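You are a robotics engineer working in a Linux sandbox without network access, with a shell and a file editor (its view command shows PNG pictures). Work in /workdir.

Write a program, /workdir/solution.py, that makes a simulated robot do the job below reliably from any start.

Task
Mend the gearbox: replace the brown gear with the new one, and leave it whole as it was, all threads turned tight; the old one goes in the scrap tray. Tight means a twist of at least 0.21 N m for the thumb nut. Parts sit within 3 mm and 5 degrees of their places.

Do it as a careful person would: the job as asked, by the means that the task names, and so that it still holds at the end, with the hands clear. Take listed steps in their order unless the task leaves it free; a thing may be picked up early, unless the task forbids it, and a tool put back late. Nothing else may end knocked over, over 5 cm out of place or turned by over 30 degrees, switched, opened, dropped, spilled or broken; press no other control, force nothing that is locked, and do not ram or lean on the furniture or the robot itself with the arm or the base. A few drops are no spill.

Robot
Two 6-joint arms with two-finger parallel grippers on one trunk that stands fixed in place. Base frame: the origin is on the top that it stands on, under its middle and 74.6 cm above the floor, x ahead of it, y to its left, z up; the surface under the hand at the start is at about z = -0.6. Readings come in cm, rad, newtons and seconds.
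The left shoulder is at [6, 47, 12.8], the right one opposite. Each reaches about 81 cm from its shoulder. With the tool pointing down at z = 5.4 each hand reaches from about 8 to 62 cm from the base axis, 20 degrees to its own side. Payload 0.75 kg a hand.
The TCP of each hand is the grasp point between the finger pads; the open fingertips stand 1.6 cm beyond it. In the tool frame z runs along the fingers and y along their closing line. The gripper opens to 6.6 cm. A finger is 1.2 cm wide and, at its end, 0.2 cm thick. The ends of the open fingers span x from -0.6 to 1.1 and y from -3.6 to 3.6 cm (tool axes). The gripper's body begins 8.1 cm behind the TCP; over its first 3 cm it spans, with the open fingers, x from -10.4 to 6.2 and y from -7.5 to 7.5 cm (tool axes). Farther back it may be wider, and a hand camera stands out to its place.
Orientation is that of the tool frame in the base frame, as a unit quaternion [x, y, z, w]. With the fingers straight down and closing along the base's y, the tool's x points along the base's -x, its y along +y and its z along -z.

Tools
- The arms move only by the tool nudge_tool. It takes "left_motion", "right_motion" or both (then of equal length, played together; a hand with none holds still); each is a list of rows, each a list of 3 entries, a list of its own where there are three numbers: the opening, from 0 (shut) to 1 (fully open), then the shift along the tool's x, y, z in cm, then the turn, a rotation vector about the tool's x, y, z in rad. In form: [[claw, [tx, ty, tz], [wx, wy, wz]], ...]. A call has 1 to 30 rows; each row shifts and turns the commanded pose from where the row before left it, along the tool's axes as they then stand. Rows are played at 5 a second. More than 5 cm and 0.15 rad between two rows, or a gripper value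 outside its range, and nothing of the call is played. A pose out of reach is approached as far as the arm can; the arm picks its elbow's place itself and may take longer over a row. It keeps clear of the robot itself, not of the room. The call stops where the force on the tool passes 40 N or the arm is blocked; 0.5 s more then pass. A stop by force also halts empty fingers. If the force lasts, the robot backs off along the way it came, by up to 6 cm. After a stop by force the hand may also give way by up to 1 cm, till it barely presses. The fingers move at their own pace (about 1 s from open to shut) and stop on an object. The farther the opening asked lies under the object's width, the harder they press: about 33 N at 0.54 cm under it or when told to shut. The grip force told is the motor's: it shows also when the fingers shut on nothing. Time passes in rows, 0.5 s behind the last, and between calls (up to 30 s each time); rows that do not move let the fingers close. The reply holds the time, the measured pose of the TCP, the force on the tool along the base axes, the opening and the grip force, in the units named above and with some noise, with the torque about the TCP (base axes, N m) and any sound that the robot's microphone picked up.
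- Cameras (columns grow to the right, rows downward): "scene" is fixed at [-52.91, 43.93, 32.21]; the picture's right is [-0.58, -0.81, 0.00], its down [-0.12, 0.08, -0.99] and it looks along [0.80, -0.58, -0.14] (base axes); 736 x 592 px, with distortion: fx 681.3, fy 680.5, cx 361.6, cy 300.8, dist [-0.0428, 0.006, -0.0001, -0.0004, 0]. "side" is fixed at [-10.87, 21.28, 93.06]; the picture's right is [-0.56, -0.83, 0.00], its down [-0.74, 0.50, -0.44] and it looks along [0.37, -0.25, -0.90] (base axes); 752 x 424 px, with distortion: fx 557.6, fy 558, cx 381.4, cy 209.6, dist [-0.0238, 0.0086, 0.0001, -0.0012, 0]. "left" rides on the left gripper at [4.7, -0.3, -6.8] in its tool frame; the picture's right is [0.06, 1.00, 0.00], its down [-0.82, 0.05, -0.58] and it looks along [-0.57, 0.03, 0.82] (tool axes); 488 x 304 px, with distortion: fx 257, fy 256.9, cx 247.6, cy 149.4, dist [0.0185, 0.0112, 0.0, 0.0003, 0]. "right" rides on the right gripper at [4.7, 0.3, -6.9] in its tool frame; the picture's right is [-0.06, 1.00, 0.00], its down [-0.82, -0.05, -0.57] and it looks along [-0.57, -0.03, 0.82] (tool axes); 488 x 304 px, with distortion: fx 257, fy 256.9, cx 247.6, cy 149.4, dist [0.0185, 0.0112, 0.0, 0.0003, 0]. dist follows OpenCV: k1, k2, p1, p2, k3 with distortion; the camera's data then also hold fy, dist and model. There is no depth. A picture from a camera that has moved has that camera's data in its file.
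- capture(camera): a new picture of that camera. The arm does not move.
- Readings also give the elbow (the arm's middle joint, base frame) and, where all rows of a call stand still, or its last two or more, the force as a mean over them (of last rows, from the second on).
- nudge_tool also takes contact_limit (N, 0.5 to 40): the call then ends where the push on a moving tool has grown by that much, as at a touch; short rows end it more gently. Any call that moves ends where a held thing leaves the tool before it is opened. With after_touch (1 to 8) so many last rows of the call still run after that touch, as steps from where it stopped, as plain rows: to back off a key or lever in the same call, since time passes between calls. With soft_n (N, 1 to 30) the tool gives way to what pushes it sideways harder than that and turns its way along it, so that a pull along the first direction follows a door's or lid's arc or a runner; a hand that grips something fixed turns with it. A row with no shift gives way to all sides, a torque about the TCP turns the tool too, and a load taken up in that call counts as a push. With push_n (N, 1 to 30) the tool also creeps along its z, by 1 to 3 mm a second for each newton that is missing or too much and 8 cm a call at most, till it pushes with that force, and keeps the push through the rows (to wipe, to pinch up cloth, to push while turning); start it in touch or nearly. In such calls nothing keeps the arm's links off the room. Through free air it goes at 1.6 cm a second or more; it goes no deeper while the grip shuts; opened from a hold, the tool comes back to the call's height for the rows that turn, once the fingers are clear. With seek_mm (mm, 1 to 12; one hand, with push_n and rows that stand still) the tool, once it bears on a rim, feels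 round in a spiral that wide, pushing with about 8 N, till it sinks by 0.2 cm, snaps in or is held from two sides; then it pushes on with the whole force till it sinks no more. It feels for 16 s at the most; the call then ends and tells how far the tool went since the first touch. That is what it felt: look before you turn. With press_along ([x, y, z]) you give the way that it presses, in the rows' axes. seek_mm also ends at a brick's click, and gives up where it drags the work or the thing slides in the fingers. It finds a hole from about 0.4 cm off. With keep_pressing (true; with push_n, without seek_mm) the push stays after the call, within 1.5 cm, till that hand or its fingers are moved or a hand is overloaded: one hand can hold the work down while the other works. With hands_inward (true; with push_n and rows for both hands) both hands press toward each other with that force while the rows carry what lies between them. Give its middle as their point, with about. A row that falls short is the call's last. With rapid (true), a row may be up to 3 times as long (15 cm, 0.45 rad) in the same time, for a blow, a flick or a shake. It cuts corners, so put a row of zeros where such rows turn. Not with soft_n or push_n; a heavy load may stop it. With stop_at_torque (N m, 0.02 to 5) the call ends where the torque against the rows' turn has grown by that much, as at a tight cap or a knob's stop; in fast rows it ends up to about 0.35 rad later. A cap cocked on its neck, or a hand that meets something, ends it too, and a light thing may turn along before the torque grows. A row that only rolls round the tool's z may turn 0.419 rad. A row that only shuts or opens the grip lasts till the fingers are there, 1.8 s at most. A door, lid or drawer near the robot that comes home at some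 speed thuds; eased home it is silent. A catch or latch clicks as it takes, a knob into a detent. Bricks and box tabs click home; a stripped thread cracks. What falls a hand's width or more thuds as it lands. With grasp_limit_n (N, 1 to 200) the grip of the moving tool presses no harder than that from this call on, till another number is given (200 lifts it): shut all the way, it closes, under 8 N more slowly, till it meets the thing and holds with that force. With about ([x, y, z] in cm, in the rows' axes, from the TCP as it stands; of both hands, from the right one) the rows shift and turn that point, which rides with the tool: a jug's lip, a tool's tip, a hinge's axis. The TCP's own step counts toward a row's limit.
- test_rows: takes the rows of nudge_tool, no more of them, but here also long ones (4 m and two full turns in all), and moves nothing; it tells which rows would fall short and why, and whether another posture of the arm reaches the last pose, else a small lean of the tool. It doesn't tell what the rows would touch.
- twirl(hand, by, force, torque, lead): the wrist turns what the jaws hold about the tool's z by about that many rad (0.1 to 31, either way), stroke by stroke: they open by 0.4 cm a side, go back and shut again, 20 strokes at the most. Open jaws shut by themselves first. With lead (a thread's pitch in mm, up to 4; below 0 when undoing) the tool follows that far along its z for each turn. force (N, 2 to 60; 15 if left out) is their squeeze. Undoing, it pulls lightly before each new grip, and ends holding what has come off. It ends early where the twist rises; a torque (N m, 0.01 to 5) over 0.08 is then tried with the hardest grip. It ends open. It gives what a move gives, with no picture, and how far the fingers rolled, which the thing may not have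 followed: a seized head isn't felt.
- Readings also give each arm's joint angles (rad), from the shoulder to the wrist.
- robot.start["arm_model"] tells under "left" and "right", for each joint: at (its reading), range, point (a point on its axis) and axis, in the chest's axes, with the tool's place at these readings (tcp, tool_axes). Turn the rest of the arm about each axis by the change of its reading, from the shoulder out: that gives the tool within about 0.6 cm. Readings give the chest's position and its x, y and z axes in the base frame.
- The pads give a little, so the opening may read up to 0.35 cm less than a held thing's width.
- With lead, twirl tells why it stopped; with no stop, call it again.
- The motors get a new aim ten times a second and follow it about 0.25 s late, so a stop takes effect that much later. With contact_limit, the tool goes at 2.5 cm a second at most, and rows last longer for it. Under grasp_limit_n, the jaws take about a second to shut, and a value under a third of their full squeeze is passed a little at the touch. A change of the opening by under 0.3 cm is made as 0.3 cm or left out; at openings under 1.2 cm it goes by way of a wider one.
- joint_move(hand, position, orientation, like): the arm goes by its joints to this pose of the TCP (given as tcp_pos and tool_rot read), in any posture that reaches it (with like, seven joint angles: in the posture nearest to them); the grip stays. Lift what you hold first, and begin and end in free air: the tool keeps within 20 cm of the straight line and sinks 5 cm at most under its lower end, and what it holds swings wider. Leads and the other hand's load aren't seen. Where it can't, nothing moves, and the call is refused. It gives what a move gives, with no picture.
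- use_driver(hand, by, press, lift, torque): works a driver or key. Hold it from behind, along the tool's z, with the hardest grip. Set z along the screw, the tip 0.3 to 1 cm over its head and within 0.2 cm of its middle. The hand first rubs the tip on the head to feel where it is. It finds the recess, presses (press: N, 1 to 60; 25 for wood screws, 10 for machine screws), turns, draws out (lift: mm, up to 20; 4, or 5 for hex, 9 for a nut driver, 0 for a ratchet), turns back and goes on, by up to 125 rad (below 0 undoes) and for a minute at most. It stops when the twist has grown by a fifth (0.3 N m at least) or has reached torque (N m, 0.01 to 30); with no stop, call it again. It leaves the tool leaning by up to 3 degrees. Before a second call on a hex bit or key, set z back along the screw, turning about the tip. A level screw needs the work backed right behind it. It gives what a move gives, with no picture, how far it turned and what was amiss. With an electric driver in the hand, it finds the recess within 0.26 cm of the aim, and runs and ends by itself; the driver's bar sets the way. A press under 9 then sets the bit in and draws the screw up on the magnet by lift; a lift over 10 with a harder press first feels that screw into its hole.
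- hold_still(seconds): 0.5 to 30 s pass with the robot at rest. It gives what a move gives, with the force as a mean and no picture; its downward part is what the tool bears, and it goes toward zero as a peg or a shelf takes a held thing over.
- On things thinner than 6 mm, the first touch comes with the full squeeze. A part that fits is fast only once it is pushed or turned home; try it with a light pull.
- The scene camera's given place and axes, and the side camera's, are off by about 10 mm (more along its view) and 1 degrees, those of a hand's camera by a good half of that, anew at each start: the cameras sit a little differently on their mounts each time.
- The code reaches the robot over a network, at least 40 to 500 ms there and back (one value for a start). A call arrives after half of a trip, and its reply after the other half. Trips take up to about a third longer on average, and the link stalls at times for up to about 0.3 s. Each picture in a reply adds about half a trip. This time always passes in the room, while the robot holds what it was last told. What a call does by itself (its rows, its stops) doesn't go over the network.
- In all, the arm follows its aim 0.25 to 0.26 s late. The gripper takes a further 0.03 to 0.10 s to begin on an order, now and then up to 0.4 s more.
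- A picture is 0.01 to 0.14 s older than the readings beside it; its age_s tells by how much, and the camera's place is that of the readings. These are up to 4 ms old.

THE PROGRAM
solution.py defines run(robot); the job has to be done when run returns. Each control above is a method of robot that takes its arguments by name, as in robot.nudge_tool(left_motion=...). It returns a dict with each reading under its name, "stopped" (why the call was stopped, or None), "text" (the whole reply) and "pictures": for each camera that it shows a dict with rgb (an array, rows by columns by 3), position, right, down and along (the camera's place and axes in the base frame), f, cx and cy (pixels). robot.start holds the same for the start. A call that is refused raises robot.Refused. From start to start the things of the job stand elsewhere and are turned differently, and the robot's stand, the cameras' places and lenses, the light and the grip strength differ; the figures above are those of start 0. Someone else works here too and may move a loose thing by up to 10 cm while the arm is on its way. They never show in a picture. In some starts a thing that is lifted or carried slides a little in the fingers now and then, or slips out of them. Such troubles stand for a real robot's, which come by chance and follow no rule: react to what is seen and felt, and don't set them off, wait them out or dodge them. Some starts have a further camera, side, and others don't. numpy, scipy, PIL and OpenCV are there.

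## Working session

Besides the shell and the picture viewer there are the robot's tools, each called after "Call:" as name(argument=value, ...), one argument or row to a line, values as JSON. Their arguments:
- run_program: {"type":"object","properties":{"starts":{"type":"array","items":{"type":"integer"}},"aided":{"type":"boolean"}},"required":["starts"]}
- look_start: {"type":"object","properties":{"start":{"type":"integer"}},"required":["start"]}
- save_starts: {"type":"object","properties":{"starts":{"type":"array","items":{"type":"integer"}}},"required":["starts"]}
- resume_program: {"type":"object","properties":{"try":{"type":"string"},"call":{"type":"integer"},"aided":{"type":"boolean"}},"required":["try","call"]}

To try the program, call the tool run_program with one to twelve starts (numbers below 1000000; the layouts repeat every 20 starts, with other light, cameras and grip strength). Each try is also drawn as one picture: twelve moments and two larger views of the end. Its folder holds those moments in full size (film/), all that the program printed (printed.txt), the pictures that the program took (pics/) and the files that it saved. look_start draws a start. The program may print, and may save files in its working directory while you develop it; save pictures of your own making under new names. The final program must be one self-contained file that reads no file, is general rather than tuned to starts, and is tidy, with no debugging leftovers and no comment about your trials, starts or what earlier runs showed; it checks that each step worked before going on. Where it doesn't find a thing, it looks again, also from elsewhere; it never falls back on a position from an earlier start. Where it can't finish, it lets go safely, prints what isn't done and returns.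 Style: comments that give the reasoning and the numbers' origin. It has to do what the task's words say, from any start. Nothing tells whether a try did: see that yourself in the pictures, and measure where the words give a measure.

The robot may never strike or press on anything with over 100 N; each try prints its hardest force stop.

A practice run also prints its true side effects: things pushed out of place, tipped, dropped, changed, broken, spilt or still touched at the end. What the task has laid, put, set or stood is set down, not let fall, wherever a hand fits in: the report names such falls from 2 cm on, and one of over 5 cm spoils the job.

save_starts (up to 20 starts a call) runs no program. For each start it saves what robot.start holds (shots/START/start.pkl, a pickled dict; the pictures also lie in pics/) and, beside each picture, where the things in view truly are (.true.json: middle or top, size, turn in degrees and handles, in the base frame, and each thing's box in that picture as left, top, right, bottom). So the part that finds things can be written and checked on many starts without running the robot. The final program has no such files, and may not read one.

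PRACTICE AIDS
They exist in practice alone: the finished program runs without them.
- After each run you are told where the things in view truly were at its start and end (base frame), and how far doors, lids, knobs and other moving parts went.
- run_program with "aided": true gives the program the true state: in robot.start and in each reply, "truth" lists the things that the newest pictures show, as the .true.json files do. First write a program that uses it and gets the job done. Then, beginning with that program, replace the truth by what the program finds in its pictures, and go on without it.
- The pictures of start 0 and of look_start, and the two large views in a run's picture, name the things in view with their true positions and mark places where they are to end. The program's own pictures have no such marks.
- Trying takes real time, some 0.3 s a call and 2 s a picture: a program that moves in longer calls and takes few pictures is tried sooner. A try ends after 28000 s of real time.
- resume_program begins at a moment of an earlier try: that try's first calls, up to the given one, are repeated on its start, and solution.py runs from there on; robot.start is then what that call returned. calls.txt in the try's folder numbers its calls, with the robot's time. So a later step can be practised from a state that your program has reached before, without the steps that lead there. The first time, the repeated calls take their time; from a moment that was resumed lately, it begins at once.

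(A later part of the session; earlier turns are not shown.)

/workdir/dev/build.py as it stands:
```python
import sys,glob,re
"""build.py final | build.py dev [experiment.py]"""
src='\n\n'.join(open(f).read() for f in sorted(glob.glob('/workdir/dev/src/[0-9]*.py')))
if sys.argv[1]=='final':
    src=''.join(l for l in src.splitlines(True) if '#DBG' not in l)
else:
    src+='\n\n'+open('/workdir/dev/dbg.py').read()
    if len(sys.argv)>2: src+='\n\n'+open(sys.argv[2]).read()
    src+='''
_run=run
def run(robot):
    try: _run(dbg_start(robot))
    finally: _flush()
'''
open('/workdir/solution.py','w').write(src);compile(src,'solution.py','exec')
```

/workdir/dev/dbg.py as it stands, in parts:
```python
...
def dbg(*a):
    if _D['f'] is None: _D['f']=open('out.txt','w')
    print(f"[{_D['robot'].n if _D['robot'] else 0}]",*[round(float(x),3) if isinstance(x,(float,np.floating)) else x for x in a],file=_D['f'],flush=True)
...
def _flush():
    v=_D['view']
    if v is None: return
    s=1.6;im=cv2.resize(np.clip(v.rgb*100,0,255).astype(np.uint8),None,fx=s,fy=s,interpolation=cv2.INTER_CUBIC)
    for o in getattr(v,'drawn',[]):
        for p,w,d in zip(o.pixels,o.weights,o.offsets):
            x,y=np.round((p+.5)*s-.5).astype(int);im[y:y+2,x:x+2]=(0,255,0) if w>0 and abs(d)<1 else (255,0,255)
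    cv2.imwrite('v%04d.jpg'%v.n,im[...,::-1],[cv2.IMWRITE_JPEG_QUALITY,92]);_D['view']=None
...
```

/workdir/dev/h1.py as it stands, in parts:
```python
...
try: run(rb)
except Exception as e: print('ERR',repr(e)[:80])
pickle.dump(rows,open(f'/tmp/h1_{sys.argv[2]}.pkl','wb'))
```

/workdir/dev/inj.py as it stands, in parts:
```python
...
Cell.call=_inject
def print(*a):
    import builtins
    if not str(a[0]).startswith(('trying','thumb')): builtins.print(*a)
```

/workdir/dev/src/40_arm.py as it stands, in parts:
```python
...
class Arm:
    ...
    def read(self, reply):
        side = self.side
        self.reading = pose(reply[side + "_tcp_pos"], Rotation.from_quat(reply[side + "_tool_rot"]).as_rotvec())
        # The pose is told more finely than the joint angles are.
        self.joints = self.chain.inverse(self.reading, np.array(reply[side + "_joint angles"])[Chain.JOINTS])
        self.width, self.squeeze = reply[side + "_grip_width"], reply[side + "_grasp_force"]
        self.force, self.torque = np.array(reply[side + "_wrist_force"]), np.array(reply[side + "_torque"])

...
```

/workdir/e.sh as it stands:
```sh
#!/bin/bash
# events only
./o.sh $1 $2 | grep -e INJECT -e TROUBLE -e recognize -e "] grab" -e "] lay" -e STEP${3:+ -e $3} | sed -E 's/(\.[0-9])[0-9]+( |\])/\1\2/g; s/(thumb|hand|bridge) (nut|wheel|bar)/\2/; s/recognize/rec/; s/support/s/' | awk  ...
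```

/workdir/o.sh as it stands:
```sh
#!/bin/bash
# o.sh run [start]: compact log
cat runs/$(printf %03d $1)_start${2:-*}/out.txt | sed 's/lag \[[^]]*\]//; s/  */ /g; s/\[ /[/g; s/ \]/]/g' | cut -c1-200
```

Call:
run_program(
  starts=[20,24,30,34],
  aided=true,
)

```text
start 20: the program crashed; ended at 36 s after 19 calls; force stops 0; side effects: none; picture: runs/039_start20/film.png
truly, at the start (base frame, cm): brass pinion middle [21.2, 15.6, 3.9], turned -87.0 degrees; large gear middle [21.7, 5.5, 2.4], turned -87.0 degrees; new gear middle [10.6, -13.8, 1.0], turned 84.0 degrees; bridge bar middle [21.4, 10.1, 4.3], turned -87.0 degrees; hand wheel middle [21.2, 15.6, 7.6], turned -87.0 degrees; thumb nut middle [20.9, 20.9, 5.6], turned -87.0 degrees; thumb nut middle [21.9, -0.7, 5.6], turned -87.0 degrees; brown gear middle [21.4, 11.5, 2.4], turned -87.0 degrees; scrap top [26.9, -12.6, 0.2], turned 104.0 degrees; scrap tray middle [26.9, -12.6, 1.1], turned 104.0 degrees; leaflet middle [49.2, 11.8, 13.1], turned -75.0 degrees
truly, at the end (base frame, cm): brass pinion middle [21.2, 15.6, 3.9], turned -87.0 degrees; large gear middle [21.7, 5.5, 2.4], turned -87.0 degrees; new gear middle [10.6, -13.8, 1.0], turned 84.0 degrees; bridge bar middle [21.4, 10.1, 4.3], turned -87.0 degrees; hand wheel middle [21.2, 15.6, 7.6], turned -87.0 degrees; thumb nut middle [20.9, 20.9, 5.6], turned -87.0 degrees; thumb nut middle [21.9, -0.7, 5.6], turned -87.0 degrees; brown gear middle [21.4, 11.5, 2.4], turned -87.0 degrees; scrap top [26.9, -12.6, 0.2], turned 104.0 degrees; scrap tray middle [26.9, -12.6, 1.1], turned 104.0 degrees; leaflet middle [49.2, 11.8, 13.1], turned -75.0 degrees
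Traceback (most recent call last):
  File "solution.py", line 2103, in run
    try: _run(dbg_start(robot))
         ~~~~^^^^^^^^^^^^^^^^^^
  File "solution.py", line 1988, in run
    job.survey()
    ~~~~~~~~~~^^
  File "solution.py", line 1254, in survey
    wide, close, taught = self.find_gearbox(), [], []
                          ~~~~~~~~~~~~~~~~~^^
  File "solution.py", line 1239, in find_gearbox
    self.learn_mounts(views)
    ~~~~~~~~~~~~~~~~~^^^^^^^
  File "solution.py", line 1229, in learn_mounts
    if not self.learn_mount(arm, views):
           ~~~~~~~~~~~~~~~~^^^^^^^^^^^^
  File "solution.py", line 959, in learn_mount
    return self.learn(view, fingers, [0, 1], arm.true_mount, [spot_fingers(view, fingers)], 5, 0.4)
           ~~~~~~~~~~^^^^^^^^^^^^^^^^^^^^^^^^^^^^^^^^^^^^^^^^^^^^^^^^^^^^^^^^^^^^^^^^^^^^^^^^^^^^^^
  File "solution.py", line 939, in learn
    dbg("learn", chosen, "hits %.0f share %.2f" % (best.hits, best.share), best.step[:3], best.step[3:] / DEG)  #DBG
    ~~~^^^^^^^^^^^^^^^^^^^^^^^^^^^^^^^^^^^^^^^^^^^^^^^^^^^^^^^^^^^^^^^^^^^^^^^^^^^^^^^^^^^^^^^^^^^^^^^^^^^^^^^
  File "solution.py", line 2005, in dbg
    print(f"[{_D['robot'].n if _D['robot'] else 0}]",*[round(float(x),3) if isinstance(x,(float,np.floating)) else x for x in a],file=_D['f'],flush=True)
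    ~~~~~^^^^^^^^^^^^^^^^^^^^^^^^^^^^^^^^^^^^^^^^^^^^^^^^^^^^^^^^^^^^^^^^^^^^^^^^^^^^^^^^^^^^^^^^^^^^^^^^^^^^^^^^^^^^^^^^^^^^^^^^^^^^^^^^^^^^^^^^^^^^^^^^
TypeError: print() got an unexpected keyword argument 'file'

start 24: the program crashed; ended at 35 s after 19 calls; force stops 0; side effects: none; picture: runs/039_start24/film.png
truly, at the start (base frame, cm): brass pinion middle [33.9, 14.8, 3.7], turned -90.0 degrees; large gear middle [33.8, 4.7, 2.2], turned -90.0 degrees; new gear middle [15.3, -4.7, 0.8], turned 34.0 degrees; bridge bar middle [33.8, 9.3, 4.1], turned -90.0 degrees; hand wheel middle [33.9, 14.8, 7.4], turned -90.0 degrees; thumb nut middle [33.9, 20.1, 5.4], turned -90.0 degrees; thumb nut middle [33.7, -1.5, 5.4], turned -90.0 degrees; brown gear middle [33.8, 10.8, 2.2], turned -90.0 degrees; scrap top [33.6, -20.2, 0.0], turned 106.0 degrees; scrap tray middle [33.6, -20.2, 0.9], turned 106.0 degrees; leaflet middle [60.9, 6.8, 12.9], turned -79.0 degrees
truly, at the end (base frame, cm): brass pinion middle [33.9, 14.8, 3.7], turned -90.0 degrees; large gear middle [33.8, 4.7, 2.2], turned -90.0 degrees; new gear middle [15.3, -4.7, 0.8], turned 34.0 degrees; bridge bar middle [33.8, 9.3, 4.1], turned -90.0 degrees; hand wheel middle [33.9, 14.8, 7.4], turned -90.0 degrees; thumb nut middle [33.9, 20.1, 5.4], turned -90.0 degrees; thumb nut middle [33.7, -1.5, 5.4], turned -90.0 degrees; brown gear middle [33.8, 10.8, 2.2], turned -90.0 degrees; scrap top [33.6, -20.2, 0.0], turned 106.0 degrees; scrap tray middle [33.6, -20.2, 0.9], turned 106.0 degrees
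Traceback (most recent call last):
  File "solution.py", line 2103, in run
    try: _run(dbg_start(robot))
         ~~~~^^^^^^^^^^^^^^^^^^
  File "solution.py", line 1988, in run
    job.survey()
    ~~~~~~~~~~^^
  File "solution.py", line 1254, in survey
    wide, close, taught = self.find_gearbox(), [], []
                          ~~~~~~~~~~~~~~~~~^^
  File "solution.py", line 1239, in find_gearbox
    self.learn_mounts(views)
    ~~~~~~~~~~~~~~~~~^^^^^^^
  File "solution.py", line 1229, in learn_mounts
    if not self.learn_mount(arm, views):
           ~~~~~~~~~~~~~~~~^^^^^^^^^^^^
  File "solution.py", line 959, in learn_mount
    return self.learn(view, fingers, [0, 1], arm.true_mount, [spot_fingers(view, fingers)], 5, 0.4)
           ~~~~~~~~~~^^^^^^^^^^^^^^^^^^^^^^^^^^^^^^^^^^^^^^^^^^^^^^^^^^^^^^^^^^^^^^^^^^^^^^^^^^^^^^
  File "solution.py", line 939, in learn
    dbg("learn", chosen, "hits %.0f share %.2f" % (best.hits, best.share), best.step[:3], best.step[3:] / DEG)  #DBG
    ~~~^^^^^^^^^^^^^^^^^^^^^^^^^^^^^^^^^^^^^^^^^^^^^^^^^^^^^^^^^^^^^^^^^^^^^^^^^^^^^^^^^^^^^^^^^^^^^^^^^^^^^^^
  File "solution.py", line 2005, in dbg
    print(f"[{_D['robot'].n if _D['robot'] else 0}]",*[round(float(x),3) if isinstance(x,(float,np.floating)) else x for x in a],file=_D['f'],flush=True)
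    ~~~~~^^^^^^^^^^^^^^^^^^^^^^^^^^^^^^^^^^^^^^^^^^^^^^^^^^^^^^^^^^^^^^^^^^^^^^^^^^^^^^^^^^^^^^^^^^^^^^^^^^^^^^^^^^^^^^^^^^^^^^^^^^^^^^^^^^^^^^^^^^^^^^^^
TypeError: print() got an unexpected keyword argument 'file'

start 30: the program crashed; ended at 38 s after 19 calls; force stops 0; side effects: none; picture: runs/039_start30/film.png
truly, at the start (base frame, cm): brass pinion middle [15.0, 1.5, 3.8], turned -100.0 degrees; large gear middle [13.2, -8.5, 2.3], turned -100.0 degrees; new gear middle [26.2, -1.3, 0.9], turned 23.0 degrees; bridge bar middle [14.0, -4.0, 4.2], turned -100.0 degrees; hand wheel middle [15.0, 1.5, 7.5], turned -100.0 degrees; thumb nut middle [16.0, 6.7, 5.5], turned -100.0 degrees; thumb nut middle [12.1, -14.6, 5.5], turned -100.0 degrees; brown gear middle [14.3, -2.5, 2.3], turned -100.0 degrees; scrap top [17.6, -29.3, 0.1], turned -115.0 degrees; leaflet middle [47.3, -16.0, 13.0], turned -103.0 degrees; scrap tray middle [17.6, -29.3, 1.0], turned -115.0 degrees
truly, at the end (base frame, cm): brass pinion middle [15.0, 1.5, 3.8], turned -100.0 degrees; large gear middle [13.2, -8.5, 2.3], turned -100.0 degrees; new gear middle [26.2, -1.3, 0.9], turned 23.0 degrees; bridge bar middle [14.0, -4.0, 4.2], turned -100.0 degrees; hand wheel middle [15.0, 1.5, 7.5], turned -100.0 degrees; thumb nut middle [16.0, 6.7, 5.5], turned -100.0 degrees; thumb nut middle [12.1, -14.6, 5.5], turned -100.0 degrees; brown gear middle [14.3, -2.5, 2.3], turned -100.0 degrees; scrap top [17.6, -29.3, 0.1], turned -115.0 degrees; scrap tray middle [17.6, -29.3, 1.0], turned -115.0 degrees; leaflet middle [47.3, -16.0, 13.0], turned -103.0 degrees
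Traceback (most recent call last):
  File "solution.py", line 2103, in run
    try: _run(dbg_start(robot))
         ~~~~^^^^^^^^^^^^^^^^^^
  File "solution.py", line 1988, in run
    job.survey()
    ~~~~~~~~~~^^
  File "solution.py", line 1254, in survey
    wide, close, taught = self.find_gearbox(), [], []
                          ~~~~~~~~~~~~~~~~~^^
  File "solution.py", line 1239, in find_gearbox
    self.learn_mounts(views)
    ~~~~~~~~~~~~~~~~~^^^^^^^
  File "solution.py", line 1229, in learn_mounts
    if not self.learn_mount(arm, views):
           ~~~~~~~~~~~~~~~~^^^^^^^^^^^^
  File "solution.py", line 959, in learn_mount
    return self.learn(view, fingers, [0, 1], arm.true_mount, [spot_fingers(view, fingers)], 5, 0.4)
           ~~~~~~~~~~^^^^^^^^^^^^^^^^^^^^^^^^^^^^^^^^^^^^^^^^^^^^^^^^^^^^^^^^^^^^^^^^^^^^^^^^^^^^^^
  File "solution.py", line 939, in learn
    dbg("learn", chosen, "hits %.0f share %.2f" % (best.hits, best.share), best.step[:3], best.step[3:] / DEG)  #DBG
    ~~~^^^^^^^^^^^^^^^^^^^^^^^^^^^^^^^^^^^^^^^^^^^^^^^^^^^^^^^^^^^^^^^^^^^^^^^^^^^^^^^^^^^^^^^^^^^^^^^^^^^^^^^
  File "solution.py", line 2005, in dbg
    print(f"[{_D['robot'].n if _D['robot'] else 0}]",*[round(float(x),3) if isinstance(x,(float,np.floating)) else x for x in a],file=_D['f'],flush=True)
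    ~~~~~^^^^^^^^^^^^^^^^^^^^^^^^^^^^^^^^^^^^^^^^^^^^^^^^^^^^^^^^^^^^^^^^^^^^^^^^^^^^^^^^^^^^^^^^^^^^^^^^^^^^^^^^^^^^^^^^^^^^^^^^^^^^^^^^^^^^^^^^^^^^^^^^
TypeError: print() got an unexpected keyword argument 'file'

start 34: the program crashed; ended at 33 s after 19 calls; force stops 0; side effects: none; picture: runs/039_start34/film.png
truly, at the start (base frame, cm): brass pinion middle [15.9, -1.1, 3.3], turned -84.0 degrees; large gear middle [17.0, -11.2, 1.8], turned -84.0 degrees; new gear middle [9.5, -29.7, 0.4], turned -52.0 degrees; bridge bar middle [16.5, -6.6, 3.7], turned -84.0 degrees; hand wheel middle [15.9, -1.1, 7.0], turned -84.0 degrees; thumb nut middle [15.3, 4.1, 5.0], turned -84.0 degrees; thumb nut middle [17.7, -17.3, 5.0], turned -84.0 degrees; brown gear middle [16.3, -5.2, 1.8], turned -84.0 degrees; scrap top [23.3, -30.4, -0.4], turned -76.0 degrees; scrap tray middle [23.3, -30.4, 0.5], turned -76.0 degrees; oil can middle [60.8, -51.9, 8.5], turned -72.0 degrees; leaflet middle [49.0, 9.4, 12.5], turned -77.0 degrees
truly, at the end (base frame, cm): brass pinion middle [15.9, -1.1, 3.3], turned -84.0 degrees; large gear middle [17.0, -11.2, 1.8], turned -84.0 degrees; new gear middle [9.5, -29.7, 0.4], turned -52.0 degrees; bridge bar middle [16.5, -6.6, 3.7], turned -84.0 degrees; hand wheel middle [15.9, -1.1, 7.0], turned -84.0 degrees; thumb nut middle [15.3, 4.1, 5.0], turned -84.0 degrees; thumb nut middle [17.7, -17.3, 5.0], turned -84.0 degrees; brown gear middle [16.3, -5.2, 1.8], turned -84.0 degrees; scrap top [23.3, -30.4, -0.4], turned -76.0 degrees; scrap tray middle [23.3, -30.4, 0.5], turned -76.0 degrees
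Traceback (most recent call last):
  File "solution.py", line 2103, in run
    try: _run(dbg_start(robot))
         ~~~~^^^^^^^^^^^^^^^^^^
  File "solution.py", line 1988, in run
    job.survey()
    ~~~~~~~~~~^^
  File "solution.py", line 1254, in survey
    wide, close, taught = self.find_gearbox(), [], []
                          ~~~~~~~~~~~~~~~~~^^
  File "solution.py", line 1239, in find_gearbox
    self.learn_mounts(views)
    ~~~~~~~~~~~~~~~~~^^^^^^^
  File "solution.py", line 1229, in learn_mounts
    if not self.learn_mount(arm, views):
           ~~~~~~~~~~~~~~~~^^^^^^^^^^^^
  File "solution.py", line 959, in learn_mount
    return self.learn(view, fingers, [0, 1], arm.true_mount, [spot_fingers(view, fingers)], 5, 0.4)
           ~~~~~~~~~~^^^^^^^^^^^^^^^^^^^^^^^^^^^^^^^^^^^^^^^^^^^^^^^^^^^^^^^^^^^^^^^^^^^^^^^^^^^^^^
  File "solution.py", line 939, in learn
    dbg("learn", chosen, "hits %.0f share %.2f" % (best.hits, best.share), best.step[:3], best.step[3:] / DEG)  #DBG
    ~~~^^^^^^^^^^^^^^^^^^^^^^^^^^^^^^^^^^^^^^^^^^^^^^^^^^^^^^^^^^^^^^^^^^^^^^^^^^^^^^^^^^^^^^^^^^^^^^^^^^^^^^^
  File "solution.py", line 2005, in dbg
    print(f"[{_D['robot'].n if _D['robot'] else 0}]",*[round(float(x),3) if isinstance(x,(float,np.floating)) else x for x in a],file=_D['f'],flush=True)
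    ~~~~~^^^^^^^^^^^^^^^^^^^^^^^^^^^^^^^^^^^^^^^^^^^^^^^^^^^^^^^^^^^^^^^^^^^^^^^^^^^^^^^^^^^^^^^^^^^^^^^^^^^^^^^^^^^^^^^^^^^^^^^^^^^^^^^^^^^^^^^^^^^^^^^^
TypeError: print() got an unexpected keyword argument 'file'
```

```bash
cd /workdir/dev; python3 - <<'E'
s=open('inj.py').read().replace('def print(*a):','def print(*a,**k):').replace('builtins.print(*a)','builtins.print(*a,**k)');open('inj.py','w').write(s)
s=open('build.py').read().replace('''    finally: _flush()''','''    except Exception as e:
        import traceback;dbg('CRASH',traceback.format_exc());print('CRASH',repr(e)[:150],[(f.name,f.lineno) for f in traceback.extract_tb(e.__traceback__)[-4:]])
    finally: _flush()''');open('build.py','w').write(s)
E
python3 build.py dev inj.py
```

```text
(no output)
```

Call:
run_program(
  starts=[20,24],
  aided=true,
)

```text
start 20: the program ran to its end; ended at 2308 s after 889 calls; force stops 0; side effects: gd cracked was dropped, not set down; picture: runs/040_start20/film.png
truly, at the start (base frame, cm): brass pinion middle [21.2, 15.6, 3.9], turned -87.0 degrees; large gear middle [21.7, 5.5, 2.4], turned -87.0 degrees; new gear middle [10.6, -13.8, 1.0], turned 84.0 degrees; bridge bar middle [21.4, 10.1, 4.3], turned -87.0 degrees; hand wheel middle [21.2, 15.6, 7.6], turned -87.0 degrees; thumb nut middle [20.9, 20.9, 5.6], turned -87.0 degrees; thumb nut middle [21.9, -0.7, 5.6], turned -87.0 degrees; brown gear middle [21.4, 11.5, 2.4], turned -87.0 degrees; scrap top [26.9, -12.6, 0.2], turned 104.0 degrees; scrap tray middle [26.9, -12.6, 1.1], turned 104.0 degrees; leaflet middle [49.2, 11.8, 13.1], turned -75.0 degrees
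truly, at the end (base frame, cm): brass pinion middle [21.2, 15.6, 3.9], turned -87.0 degrees; large gear middle [21.6, 5.5, 2.4], turned -87.0 degrees; new gear middle [10.6, -13.8, 1.0], turned 84.0 degrees; bridge bar middle [30.2, 16.2, 0.3], turned -87.0 degrees; hand wheel middle [9.3, 15.6, 2.4], turned -28.0 degrees; thumb nut middle [20.3, 31.2, 0.7], turned 33.0 degrees; thumb nut middle [45.5, -23.7, 0.7], turned -70.0 degrees; brown gear middle [26.2, -13.0, 1.4], turned -29.0 degrees; scrap top [26.9, -12.6, 0.2], turned 104.0 degrees; scrap tray middle [26.9, -12.6, 1.1], turned 104.0 degrees; leaflet middle [49.2, 11.8, 13.1], turned -75.0 degrees
not done: too much trouble with the brown gear

start 24: the program ran to its end; ended at 2198 s after 835 calls; force stops 0; side effects: gd cracked was dropped, not set down; picture: runs/040_start24/film.png
truly, at the start (base frame, cm): brass pinion middle [33.9, 14.8, 3.7], turned -90.0 degrees; large gear middle [33.8, 4.7, 2.2], turned -90.0 degrees; new gear middle [15.3, -4.7, 0.8], turned 34.0 degrees; bridge bar middle [33.8, 9.3, 4.1], turned -90.0 degrees; hand wheel middle [33.9, 14.8, 7.4], turned -90.0 degrees; thumb nut middle [33.9, 20.1, 5.4], turned -90.0 degrees; thumb nut middle [33.7, -1.5, 5.4], turned -90.0 degrees; brown gear middle [33.8, 10.8, 2.2], turned -90.0 degrees; scrap top [33.6, -20.2, 0.0], turned 106.0 degrees; scrap tray middle [33.6, -20.2, 0.9], turned 106.0 degrees; leaflet middle [60.9, 6.8, 12.9], turned -79.0 degrees
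truly, at the end (base frame, cm): brass pinion middle [33.8, 14.9, 3.7], turned -91.0 degrees; large gear middle [33.8, 4.7, 2.2], turned -90.0 degrees; new gear middle [15.3, -4.7, 0.8], turned 34.0 degrees; bridge bar middle [17.1, 22.3, 0.1], turned -121.0 degrees; hand wheel middle [22.0, 15.5, 2.2], turned -31.0 degrees; thumb nut middle [33.9, 30.4, 0.5], turned 30.0 degrees; thumb nut middle [24.7, -9.6, 0.5], turned 61.0 degrees; brown gear middle [34.0, -20.5, 1.2], turned 59.0 degrees; scrap top [33.6, -20.2, 0.0], turned 106.0 degrees; scrap tray middle [33.6, -20.2, 0.9], turned 106.0 degrees
not done: too much trouble with the brown gear
```

```bash
cd /workdir; ./e.sh 40 20 | head -40; echo; ./e.sh 40 24 | head -40
```

```text
[39] rec new gear 94/0.91/1.0 81/0.77/1.0 76/0.74/1.0 s -0.3 [23.7 -11.8 -0.2 -62.8 0.9] true [23.3 -11.9 -0.0 171.3 0.]
[172] STEP remove nut
[273] INJECT nut [15.3 8.9 7.3 -122.5 0.4]
[273] TROUBLE the nut slipped out of the fingers [0.6 7.5 -0.0 52.3 180.]
[286] rec nut 51/1.00/1.0 43/0.79/1.0 41/0.80/1.0 s -0.1 [0.5 7.5 1.5 111.3 179.0] true [0.6 7.5 -0.0 52.3 180.]
[286] grab nut right 2.5 [1.0 7.8 1.9 -148.6 49.] 2.954
[297] lay nut 21.8 [34. 22. 1.6 133.8 95.6] tool [34.0 20.8 2.1 -88.9 34.8]
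[315] rec nut 49/0.97/1.0 31/0.79/1.0 31/0.75/1.0 s -0.3 [33.6 22.0 1.1 87.4 88.6] true [33.6 22.1 -0.6 177.3 90.]
[315] grab nut right 3.2 [33.6 23.0 2.2 87.8 28.] 2.893
[315] TROUBLE there is no free way for the right arm [33.6 22.1 -0.6 177.3 90.]
[326] rec nut 45/0.87/1.0 33/0.85/1.0 33/0.79/1.0 s -0.1 [33.4 22.0 1.4 87.1 89.1] true [33.6 22.1 -0.6 177.3 90.]
[326] grab nut right 3.2 [33.5 22.9 2.3 87.2 21.] 2.959
[335] lay nut 5.6 [34. 22. 0.3 -148.4 21.8] tool [34.4 22.4 2.2 -138.8 49.0]
[352] rec nut 51/0.95/1.0 44/0.82/1.0 45/0.80/1.0 s -0.1 [34.7 22.4 -0.1 136.3 1.7] true [34.8 22.4 -0.0 17.3 0.]
[371] STEP scrap brown gear
[412] INJECT brown gear [23.8 3.9 13.9 76.6 8.6]
[412] TROUBLE the brown gear slipped out of the fingers [23.2 3.6 0.3 58.3 0.]
[425] rec brown gear 4/0.30/1.0 8/0.46/1.0 10/0.54/1.0 s -0.8 [23.8 3.7 1.8 157.3 150.7] true [23.2 3.6 0.3 58.3 0.]
[432] rec brown gear 9/0.57/1.0 2/0.25/1.0 4/0.33/1.0 s -0.8 [23.1 3.5 1.8 95.2 152.0] true [23.2 3.6 0.3 58.3 0.]
[457] rec brown gear 2/0.12/1.0 5/0.30/1.0 8/0.37/1.0 s -2.3 [23.3 3.2 0.4 -94.5 89.5] true [23.2 3.6 0.3 58.3 0.]
[482] rec brown gear 13/0.44/1.0 1/0.10/1.0 3/0.28/1.0 s -0.7 [23.0 3.3 1.9 91.3 149.2] true [23.2 3.6 0.3 58.3 0.]
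[488] rec brown gear 0/0.00/1.0 0/0.00/1.0 s -2.0 [-34.1 -45.5 0.7 120. 90.] true [23.2 3.6 0.3 58.3 0.]
[490] TROUBLE there is no free way for the right arm [23.2 3.6 0.3 58.3 0.]
[501] rec brown gear 4/0.30/1.0 5/0.60/1.0 0/0.00/1.0 s -0.9 [23.6 4.1 1.6 145.5 150.2] true [23.2 3.6 0.3 58.3 0.]
[508] rec brown gear 6/0.49/1.0 1/0.20/1.0 4/0.31/1.0 s -0.8 [23.0 3.1 1.8 80.3 154.3] true [23.2 3.6 0.3 58.3 0.]
[533] rec brown gear 13/0.58/1.0 1/0.11/1.0 4/0.21/1.0 s -0.8 [23.2 3.4 1.8 89.8 149.6] true [23.2 3.6 0.3 58.3 0.]
[558] rec brown gear 3/0.52/1.0 2/0.55/1.0 3/0.43/1.0 s -2.1 [23.9 3.9 0.1 -61.7 57.7] true [23.2 3.6 0.3 58.3 0.]
[566] rec brown gear 2/0.03/1.0 2/0.07/1.0 0/0.00/1.0 s -0.9 [-5.3 -0.5 2.1 96.5 117.4] true [23.2 3.6 0.3 58.3 0.]
[586] rec brown gear 4/0.33/1.0 2/0.25/1.0 6/0.56/1.0 s -0.9 [23.1 3.5 1.7 24.7 150.6] true [23.2 3.6 0.3 58.3 0.]
[594] rec brown gear 1/0.02/1.0 1/0.01/1.0 0/0.00/1.0 s -0.5 [-5. 0.5 0.2 58.8 4.6] true [23.2 3.6 0.3 58.3 0.]
[594] TROUBLE the brown gear is not in sight [23.2 3.6 0.3 58.3 0.]
[606] rec brown gear 5/0.49/1.0 2/0.19/1.0 3/0.25/1.0 s -0.8 [23.6 3.5 1.8 98.3 151.5] true [23.2 3.6 0.3 58.3 0.]
[613] rec brown gear 0/0.00/1.0 1/0.33/1.0 4/0.66/1.0 s -0.6 [22.9 3.4 1.9 88.8 159.6] true [23.2 3.6 0.3 58.3 0.]
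[638] rec brown gear 1/1.00/1.0 1/1.00/1.0 0/0.00/1.0 s -2.4 [23.6 3.3 -0.0 -57.8 57.5] true [23.2 3.6 0.3 58.3 0.]
[646] rec brown gear 0/0.00/1.0 1/0.01/1.0 0/0.01/1.0 s -0.2 [-4.8 0.0 -0. 37.0 0.9] true [23.2 3.6 0.3 58.3 0.]
[670] rec brown gear 3/0.50/1.0 2/0.29/1.0 3/0.23/1.0 s -2.1 [23.3 3.5 0.2 -85.9 61.4] true [23.2 3.6 0.3 58.3 0.]
[670] TROUBLE there is no free way for the right arm [23.2 3.6 0.3 58.3 0.]
[681] rec brown gear 1/0.13/1.0 3/0.75/1.0 2/0.27/1.0 s -2.1 [23.5 4.1 0.1 -60.9 57.3] true [23.2 3.6 0.3 58.3 0.]
[688] rec brown gear 3/0.22/1.0 8/0.61/1.0 0/0.00/1.0 s -0.9 [23.6 3.9 1.7 -172.1 152.5] true [23.2 3.6 0.3 58.3 0.]
[713] rec brown gear 8/0.45/1.0 2/0.29/1.0 3/0.28/1.0 s -0.8 [23.5 3.6 1.7 94.5 152.2] true [23.2 3.6 0.3 58.3 0.]

[40] rec new gear 85/0.85/1.0 73/0.73/1.0 70/0.66/1.0 s -1.4 [14.2 -18.5 1.0 88.4 178.3] true [14.1 -18.3 -0.0 124.5 0.]
[65] rec new gear 81/0.86/1.0 78/0.82/1.0 72/0.75/1.0 s -0.2 [14.1 -18.5 -0.1 -1.6 1.0] true [14.1 -18.3 -0.0 124.5 0.]
[305] STEP remove bar
[318] INJECT bar [-12.9 -16.8 2.3 -30.3 0.8]
[318] TROUBLE the bar slipped out of the fingers [-12.8 -16.8 -0.0 -30.4 0.]
[329] rec bar 273/1.00/1.0 296/1.00/1.0 219/0.99/0.9 s 0.1 [-12.9 -16.8 0.0 -30.8 0.2] true [-12.8 -16.8 -0.0 -30.4 0.]
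[329] STEP scrap brown gear
[371] INJECT brown gear [30.0 0.4 14.2 156.8 12.7]
[371] TROUBLE the brown gear slipped out of the fingers [29.8 0.4 0.3 149.5 0.]
[384] rec brown gear 1/1.00/1.0 0/0.00/1.0 0/0.00/1.0 s -2.4 [30.0 -0.0 -0.0 -120.9 58.7] true [29.8 0.4 0.3 149.5 0.]
[391] rec brown gear 6/0.73/1.0 0/0.00/1.0 3/0.32/1.0 s -1.0 [30.2 -0.0 1.6 60.1 149.0] true [29.8 0.4 0.3 149.5 0.]
[416] rec brown gear 0/0.00/1.0 2/0.97/1.0 0/0.00/1.0 s -1.0 [30.2 0.4 1.6 155.9 152.4] true [29.8 0.4 0.3 149.5 0.]
[424] rec brown gear 1/0.03/1.0 1/0.03/1.0 0/0.00/1.0 s -0.2 [-5.3 -0.2 0.1 -54.2 2.1] true [29.8 0.4 0.3 149.5 0.]
[448] rec brown gear 2/1.00/1.0 1/1.00/1.0 0/0.00/1.0 s -1.0 [30.0 0.5 1.6 155.1 153.0] true [29.8 0.4 0.3 149.5 0.]
[449] TROUBLE there is no free way for the left arm [29.8 0.4 0.3 149.5 0.]
[461] rec brown gear 7/0.55/1.0 3/0.23/1.0 0/0.03/1.0 s -0.8 [29.7 -0.2 1.7 120.4 150.3] true [29.8 0.4 0.3 149.5 0.]
[468] rec brown gear 1/0.48/1.0 0/0.00/1.0 2/0.67/1.0 s -2.3 [30.3 -0.2 0.0 -117.8 60.3] true [29.8 0.4 0.3 149.5 0.]
[493] rec brown gear 3/0.46/1.0 3/0.75/1.0 1/0.15/1.0 s -2.2 [29.9 0.4 0.1 -28.4 58.6] true [29.8 0.4 0.3 149.5 0.]
[501] rec brown gear 1/0.02/1.0 5/0.09/1.0 2/0.06/1.0 s -0.3 [-5.2 -0.4 0.1 -85.2 2.0] true [29.8 0.4 0.3 149.5 0.]
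[525] rec brown gear 14/0.34/1.0 10/0.26/1.0 1/0.04/1.0 s -1.3 [30.8 -0.0 1.6 -116.5 114.1] true [29.8 0.4 0.3 149.5 0.]
[526] TROUBLE there is no free way for the left arm [29.8 0.4 0.3 149.5 0.]
[538] rec brown gear 3/0.65/1.0 0/0.00/1.0 1/0.33/1.0 s -2.2 [30.3 -0.0 0.1 -120.5 60.0] true [29.8 0.4 0.3 149.5 0.]
[545] rec brown gear 2/0.93/1.0 0/0.22/1.0 0/0.00/1.0 s -1.0 [29.9 0.2 1.6 126.9 153.9] true [29.8 0.4 0.3 149.5 0.]
[570] rec brown gear 3/0.76/1.0 2/0.67/1.0 0/0.00/1.0 s -2.2 [30.0 0.8 0.0 -37.6 58.7] true [29.8 0.4 0.3 149.5 0.]
[578] rec brown gear 1/0.02/1.0 0/0.01/1.0 4/0.14/1.0 s -1.1 [-5.1 0.5 1.2 -139.2 58.5] true [29.8 0.4 0.3 149.5 0.]
[602] rec brown gear 15/0.39/1.0 10/0.26/1.0 3/0.12/1.0 s -1.4 [30.7 -0.3 1.5 47.4 106.7] true [29.8 0.4 0.3 149.5 0.]
[603] TROUBLE there is no free way for the left arm [29.8 0.4 0.3 149.5 0.]
[615] rec brown gear 1/0.42/1.0 4/1.00/1.0 0/0.00/1.0 s -0.9 [30.2 0.6 1.6 145.6 152.5] true [29.8 0.4 0.3 149.5 0.]
[622] rec brown gear 1/0.33/1.0 2/1.00/1.0 0/0.00/1.0 s -2.3 [29.9 0.7 0.0 -28.0 58.1] true [29.8 0.4 0.3 149.5 0.]
[647] rec brown gear 2/0.49/1.0 0/0.00/1.0 2/0.22/1.0 s -2.1 [30.4 0.2 0.2 -123.6 60.9] true [29.8 0.4 0.3 149.5 0.]
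[655] rec brown gear 2/0.07/1.0 1/0.02/1.0 2/0.06/1.0 s -0.9 [-5.8 -0.1 0.3 -53.8 27.8] true [29.8 0.4 0.3 149.5 0.]
[679] rec brown gear 16/0.45/1.0 12/0.29/1.0 1/0.05/1.0 s -1.6 [30.4 -0.1 1.2 44.0 104.9] true [29.8 0.4 0.3 149.5 0.]
[680] TROUBLE there is no free way for the left arm [29.8 0.4 0.3 149.5 0.]
[692] rec brown gear 4/0.72/1.0 2/0.33/1.0 0/0.00/1.0 s -2.2 [30.0 -0.0 0.1 -56.5 59.6] true [29.8 0.4 0.3 149.5 0.]
[699] rec brown gear 12/0.64/1.0 2/0.15/1.0 0/0.00/1.0 s -0.7 [29.4 -0.4 1.8 118.6 151.4] true [29.8 0.4 0.3 149.5 0.]
[724] rec brown gear 7/0.74/1.0 0/0.00/1.0 3/0.30/1.0 s -1.0 [30.1 -0.2 1.6 57.9 148.0] true [29.8 0.4 0.3 149.5 0.]
[732] rec brown gear 2/0.05/1.0 1/0.03/1.0 7/0.28/1.0 s -1.2 [-5.5 0.1 1.5 91.1 92.8] true [29.8 0.4 0.3 149.5 0.]
[756] rec brown gear 2/0.96/1.0 0/0.00/1.0 0/0.00/1.0 s -2.3 [30.0 0.2 -0.0 -153.9 57.0] true [29.8 0.4 0.3 149.5 0.]
[757] TROUBLE there is no free way for the left arm [29.8 0.4 0.3 149.5 0.]
[769] rec brown gear 2/0.17/1.0 9/0.55/1.0 2/0.28/1.0 s -0.7 [30.6 1.1 1.8 156.9 151.4] true [29.8 0.4 0.3 149.5 0.]
```

```bash
cd /workdir; wc -l dev/src/*; cat dev/build.py; cat dev/inj.py; cat e.sh; cat dev/off.py
```

```text
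    77 dev/src/10_math.py
   105 dev/src/20_shape.py
   146 dev/src/25_parts.py
   203 dev/src/30_view.py
    35 dev/src/35_fit.py
   237 dev/src/40_arm.py
   184 dev/src/50_cell.py
   113 dev/src/55_find.py
   277 dev/src/60_moves.py
   286 dev/src/70_hands.py
   130 dev/src/75_rescue.py
   179 dev/src/80_job.py
  1972 total
import sys,glob,re
"""build.py final | build.py dev [experiment.py]"""
src='\n\n'.join(open(f).read() for f in sorted(glob.glob('/workdir/dev/src/[0-9]*.py')))
if sys.argv[1]=='final':
    src=''.join(l for l in src.splitlines(True) if '#DBG' not in l)
else:
    src+='\n\n'+open('/workdir/dev/dbg.py').read()
    if len(sys.argv)>2: src+='\n\n'+open(sys.argv[2]).read()
    src+='''
_run=run
def run(robot):
    try: _run(dbg_start(robot))
    except Exception as e:
        import traceback;dbg('CRASH',traceback.format_exc());print('CRASH',repr(e)[:150],[(f.name,f.lineno) for f in traceback.extract_tb(e.__traceback__)[-4:]])
    finally: _flush()
'''
open('/workdir/solution.py','w').write(src);compile(src,'solution.py','exec')
# fault injection: let parts fall while they are carried
_call=Cell.call;_I=dict(rng=None,count={})
PROB={'hand wheel':.3,'thumb nut':.25,'bridge bar':.3,'brown gear':.2,'new gear':.4}
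def _inject(self,name,**k):
    if _I['rng'] is None: _I['rng']=np.random.default_rng(_D['start']+self.robot.n)
    rng=_I['rng'];arm=next((a for a in self.arms if a.side+'_motion' in k),None)
    import inspect
    stack=[f.function for f in inspect.stack(0)]
    if arm and arm.load and ('go' in stack or 'lift' in stack) and 'lay_down' not in stack and 'grab' not in stack and _I['count'].get(id(arm.load),0)<1 and rng.random()<PROB[arm.load.name]*(0.3 if 'lift' in stack else 1.3):
        rows=k[arm.side+'_motion'];i=int(rng.uniform(.1,1)*len(rows));w=min((arm.width+1)/6.6,1)
        k[arm.side+'_motion']=(rows[:i]+[[w,*r[1:]] for r in rows[i:i+3]]+[[w,[0,0,0],[0,0,0]]]*2)[:30]
        k.pop('contact_limit',None);_I['count'][id(arm.load)]=1
        reply=_call(self,name,**k);arm.width=0;dbg('INJECT',arm.load.name,show(arm.load.place))
        return dict(reply,stopped='injected')
    return _call(self,name,**k)
Cell.call=_inject
def print(*a,**k):
    import builtins
    if not str(a[0]).startswith(('trying','thumb')): builtins.print(*a,**k)
#!/bin/bash
# events only
./o.sh $1 $2 | grep -e INJECT -e TROUBLE -e recognize -e "] grab" -e "] lay" -e STEP${3:+ -e $3} | sed -E 's/(\.[0-9])[0-9]+( |\])/\1\2/g; s/(thumb|hand|bridge) (nut|wheel|bar)/\2/; s/recognize/rec/; s/support/s/' | awk '/STEP/{s=$0;next}{if(s){print s;s=""};print}' | cut -c1-150
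"""offline replay helpers"""
import sys,os,glob,pickle
sys.path.insert(0,'/workdir/dev')
_src='\n\n'.join(open(f).read() for f in sorted(glob.glob('/workdir/dev/src/[0-9]*.py')))
exec(compile(_src,'src','exec'));exec(open('/workdir/dev/dbg.py').read())
from rec import load
VERBOSE=[False]
def dbg(*a):
    if VERBOSE[0]: print(*[round(float(x),3) if isinstance(x,(float,np.floating)) else x for x in a])
def dbg_view(v): v.n=_D["robot"].n
class Fake:
    Refused=KeyError
    def __init__(s,run,start):
        s.log=load(run,start);s.start=s.log[0][2];s.truth=s.start.get('truth')
        total=len(open(glob.glob(f'/workdir/runs/{run:03d}_start{start}/calls.txt')[0]).read().strip().splitlines())
        s.base=total-(len(s.log)-1);s.n=s.base
    def __getattr__(s,name):
        def call(**k):
            s.n+=1;n,_,r=s.log[s.n-s.base];assert n==name,(s.n,n,name)
            if r.get('truth'): s.truth=r['truth']
            return r
        return call
def open_run(run,start):
    rb=Fake(run,start);d=f'/tmp/x_start{start}';os.makedirs(d,exist_ok=True);cwd=os.getcwd();os.chdir(d);dbg_start(rb);os.chdir(cwd);_D['robot']=rb;return rb
def view_at(c,arm,n,learn=True):
    rb=c.robot;k=n-1
    while rb.log[k-rb.base][0] in('capture','test_rows'): k-=1
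    rb.n=k-1;c.call(rb.log[k-rb.base][0]);rb.n=n-1
    return c.look(arm) if learn else c.snap(arm)
def crop(v,centre,half,shapes,size=400):
    p=v.pixels_of([centre])[0];r=half*v.focal[0]/carry(inv(v.camera),centre)[2];s=size/2/r
    M=np.array([[s,0,size/2-s*p[0]],[0,s,size/2-s*p[1]]])
    im=cv2.warpAffine(np.clip(v.rgb*110,0,255).astype(np.uint8),M,(size,size),flags=cv2.INTER_CUBIC)
    for shape,place in shapes:
        px=Outline.trace(v,0,shape,inv(v.camera)@place,1.5)[3]
        for q in px@M[:,:2].T+M[:,2]: cv2.circle(im,tuple(np.round(q).astype(int)),1,(0,255,0),-1)
    return im
def tile(ims,cols,f='/workdir/v/s.png'):
    h=max(i.shape[0] for i in ims);w=max(i.shape[1] for i in ims);rows=-(-len(ims)//cols);o=np.zeros((rows*h,cols*w,3),np.uint8)
    for k,i in enumerate(ims): o[k//cols*h:k//cols*h+i.shape[0],k%cols*w:k%cols*w+i.shape[1]]=i
    cv2.imwrite(f,o[...,::-1])
```

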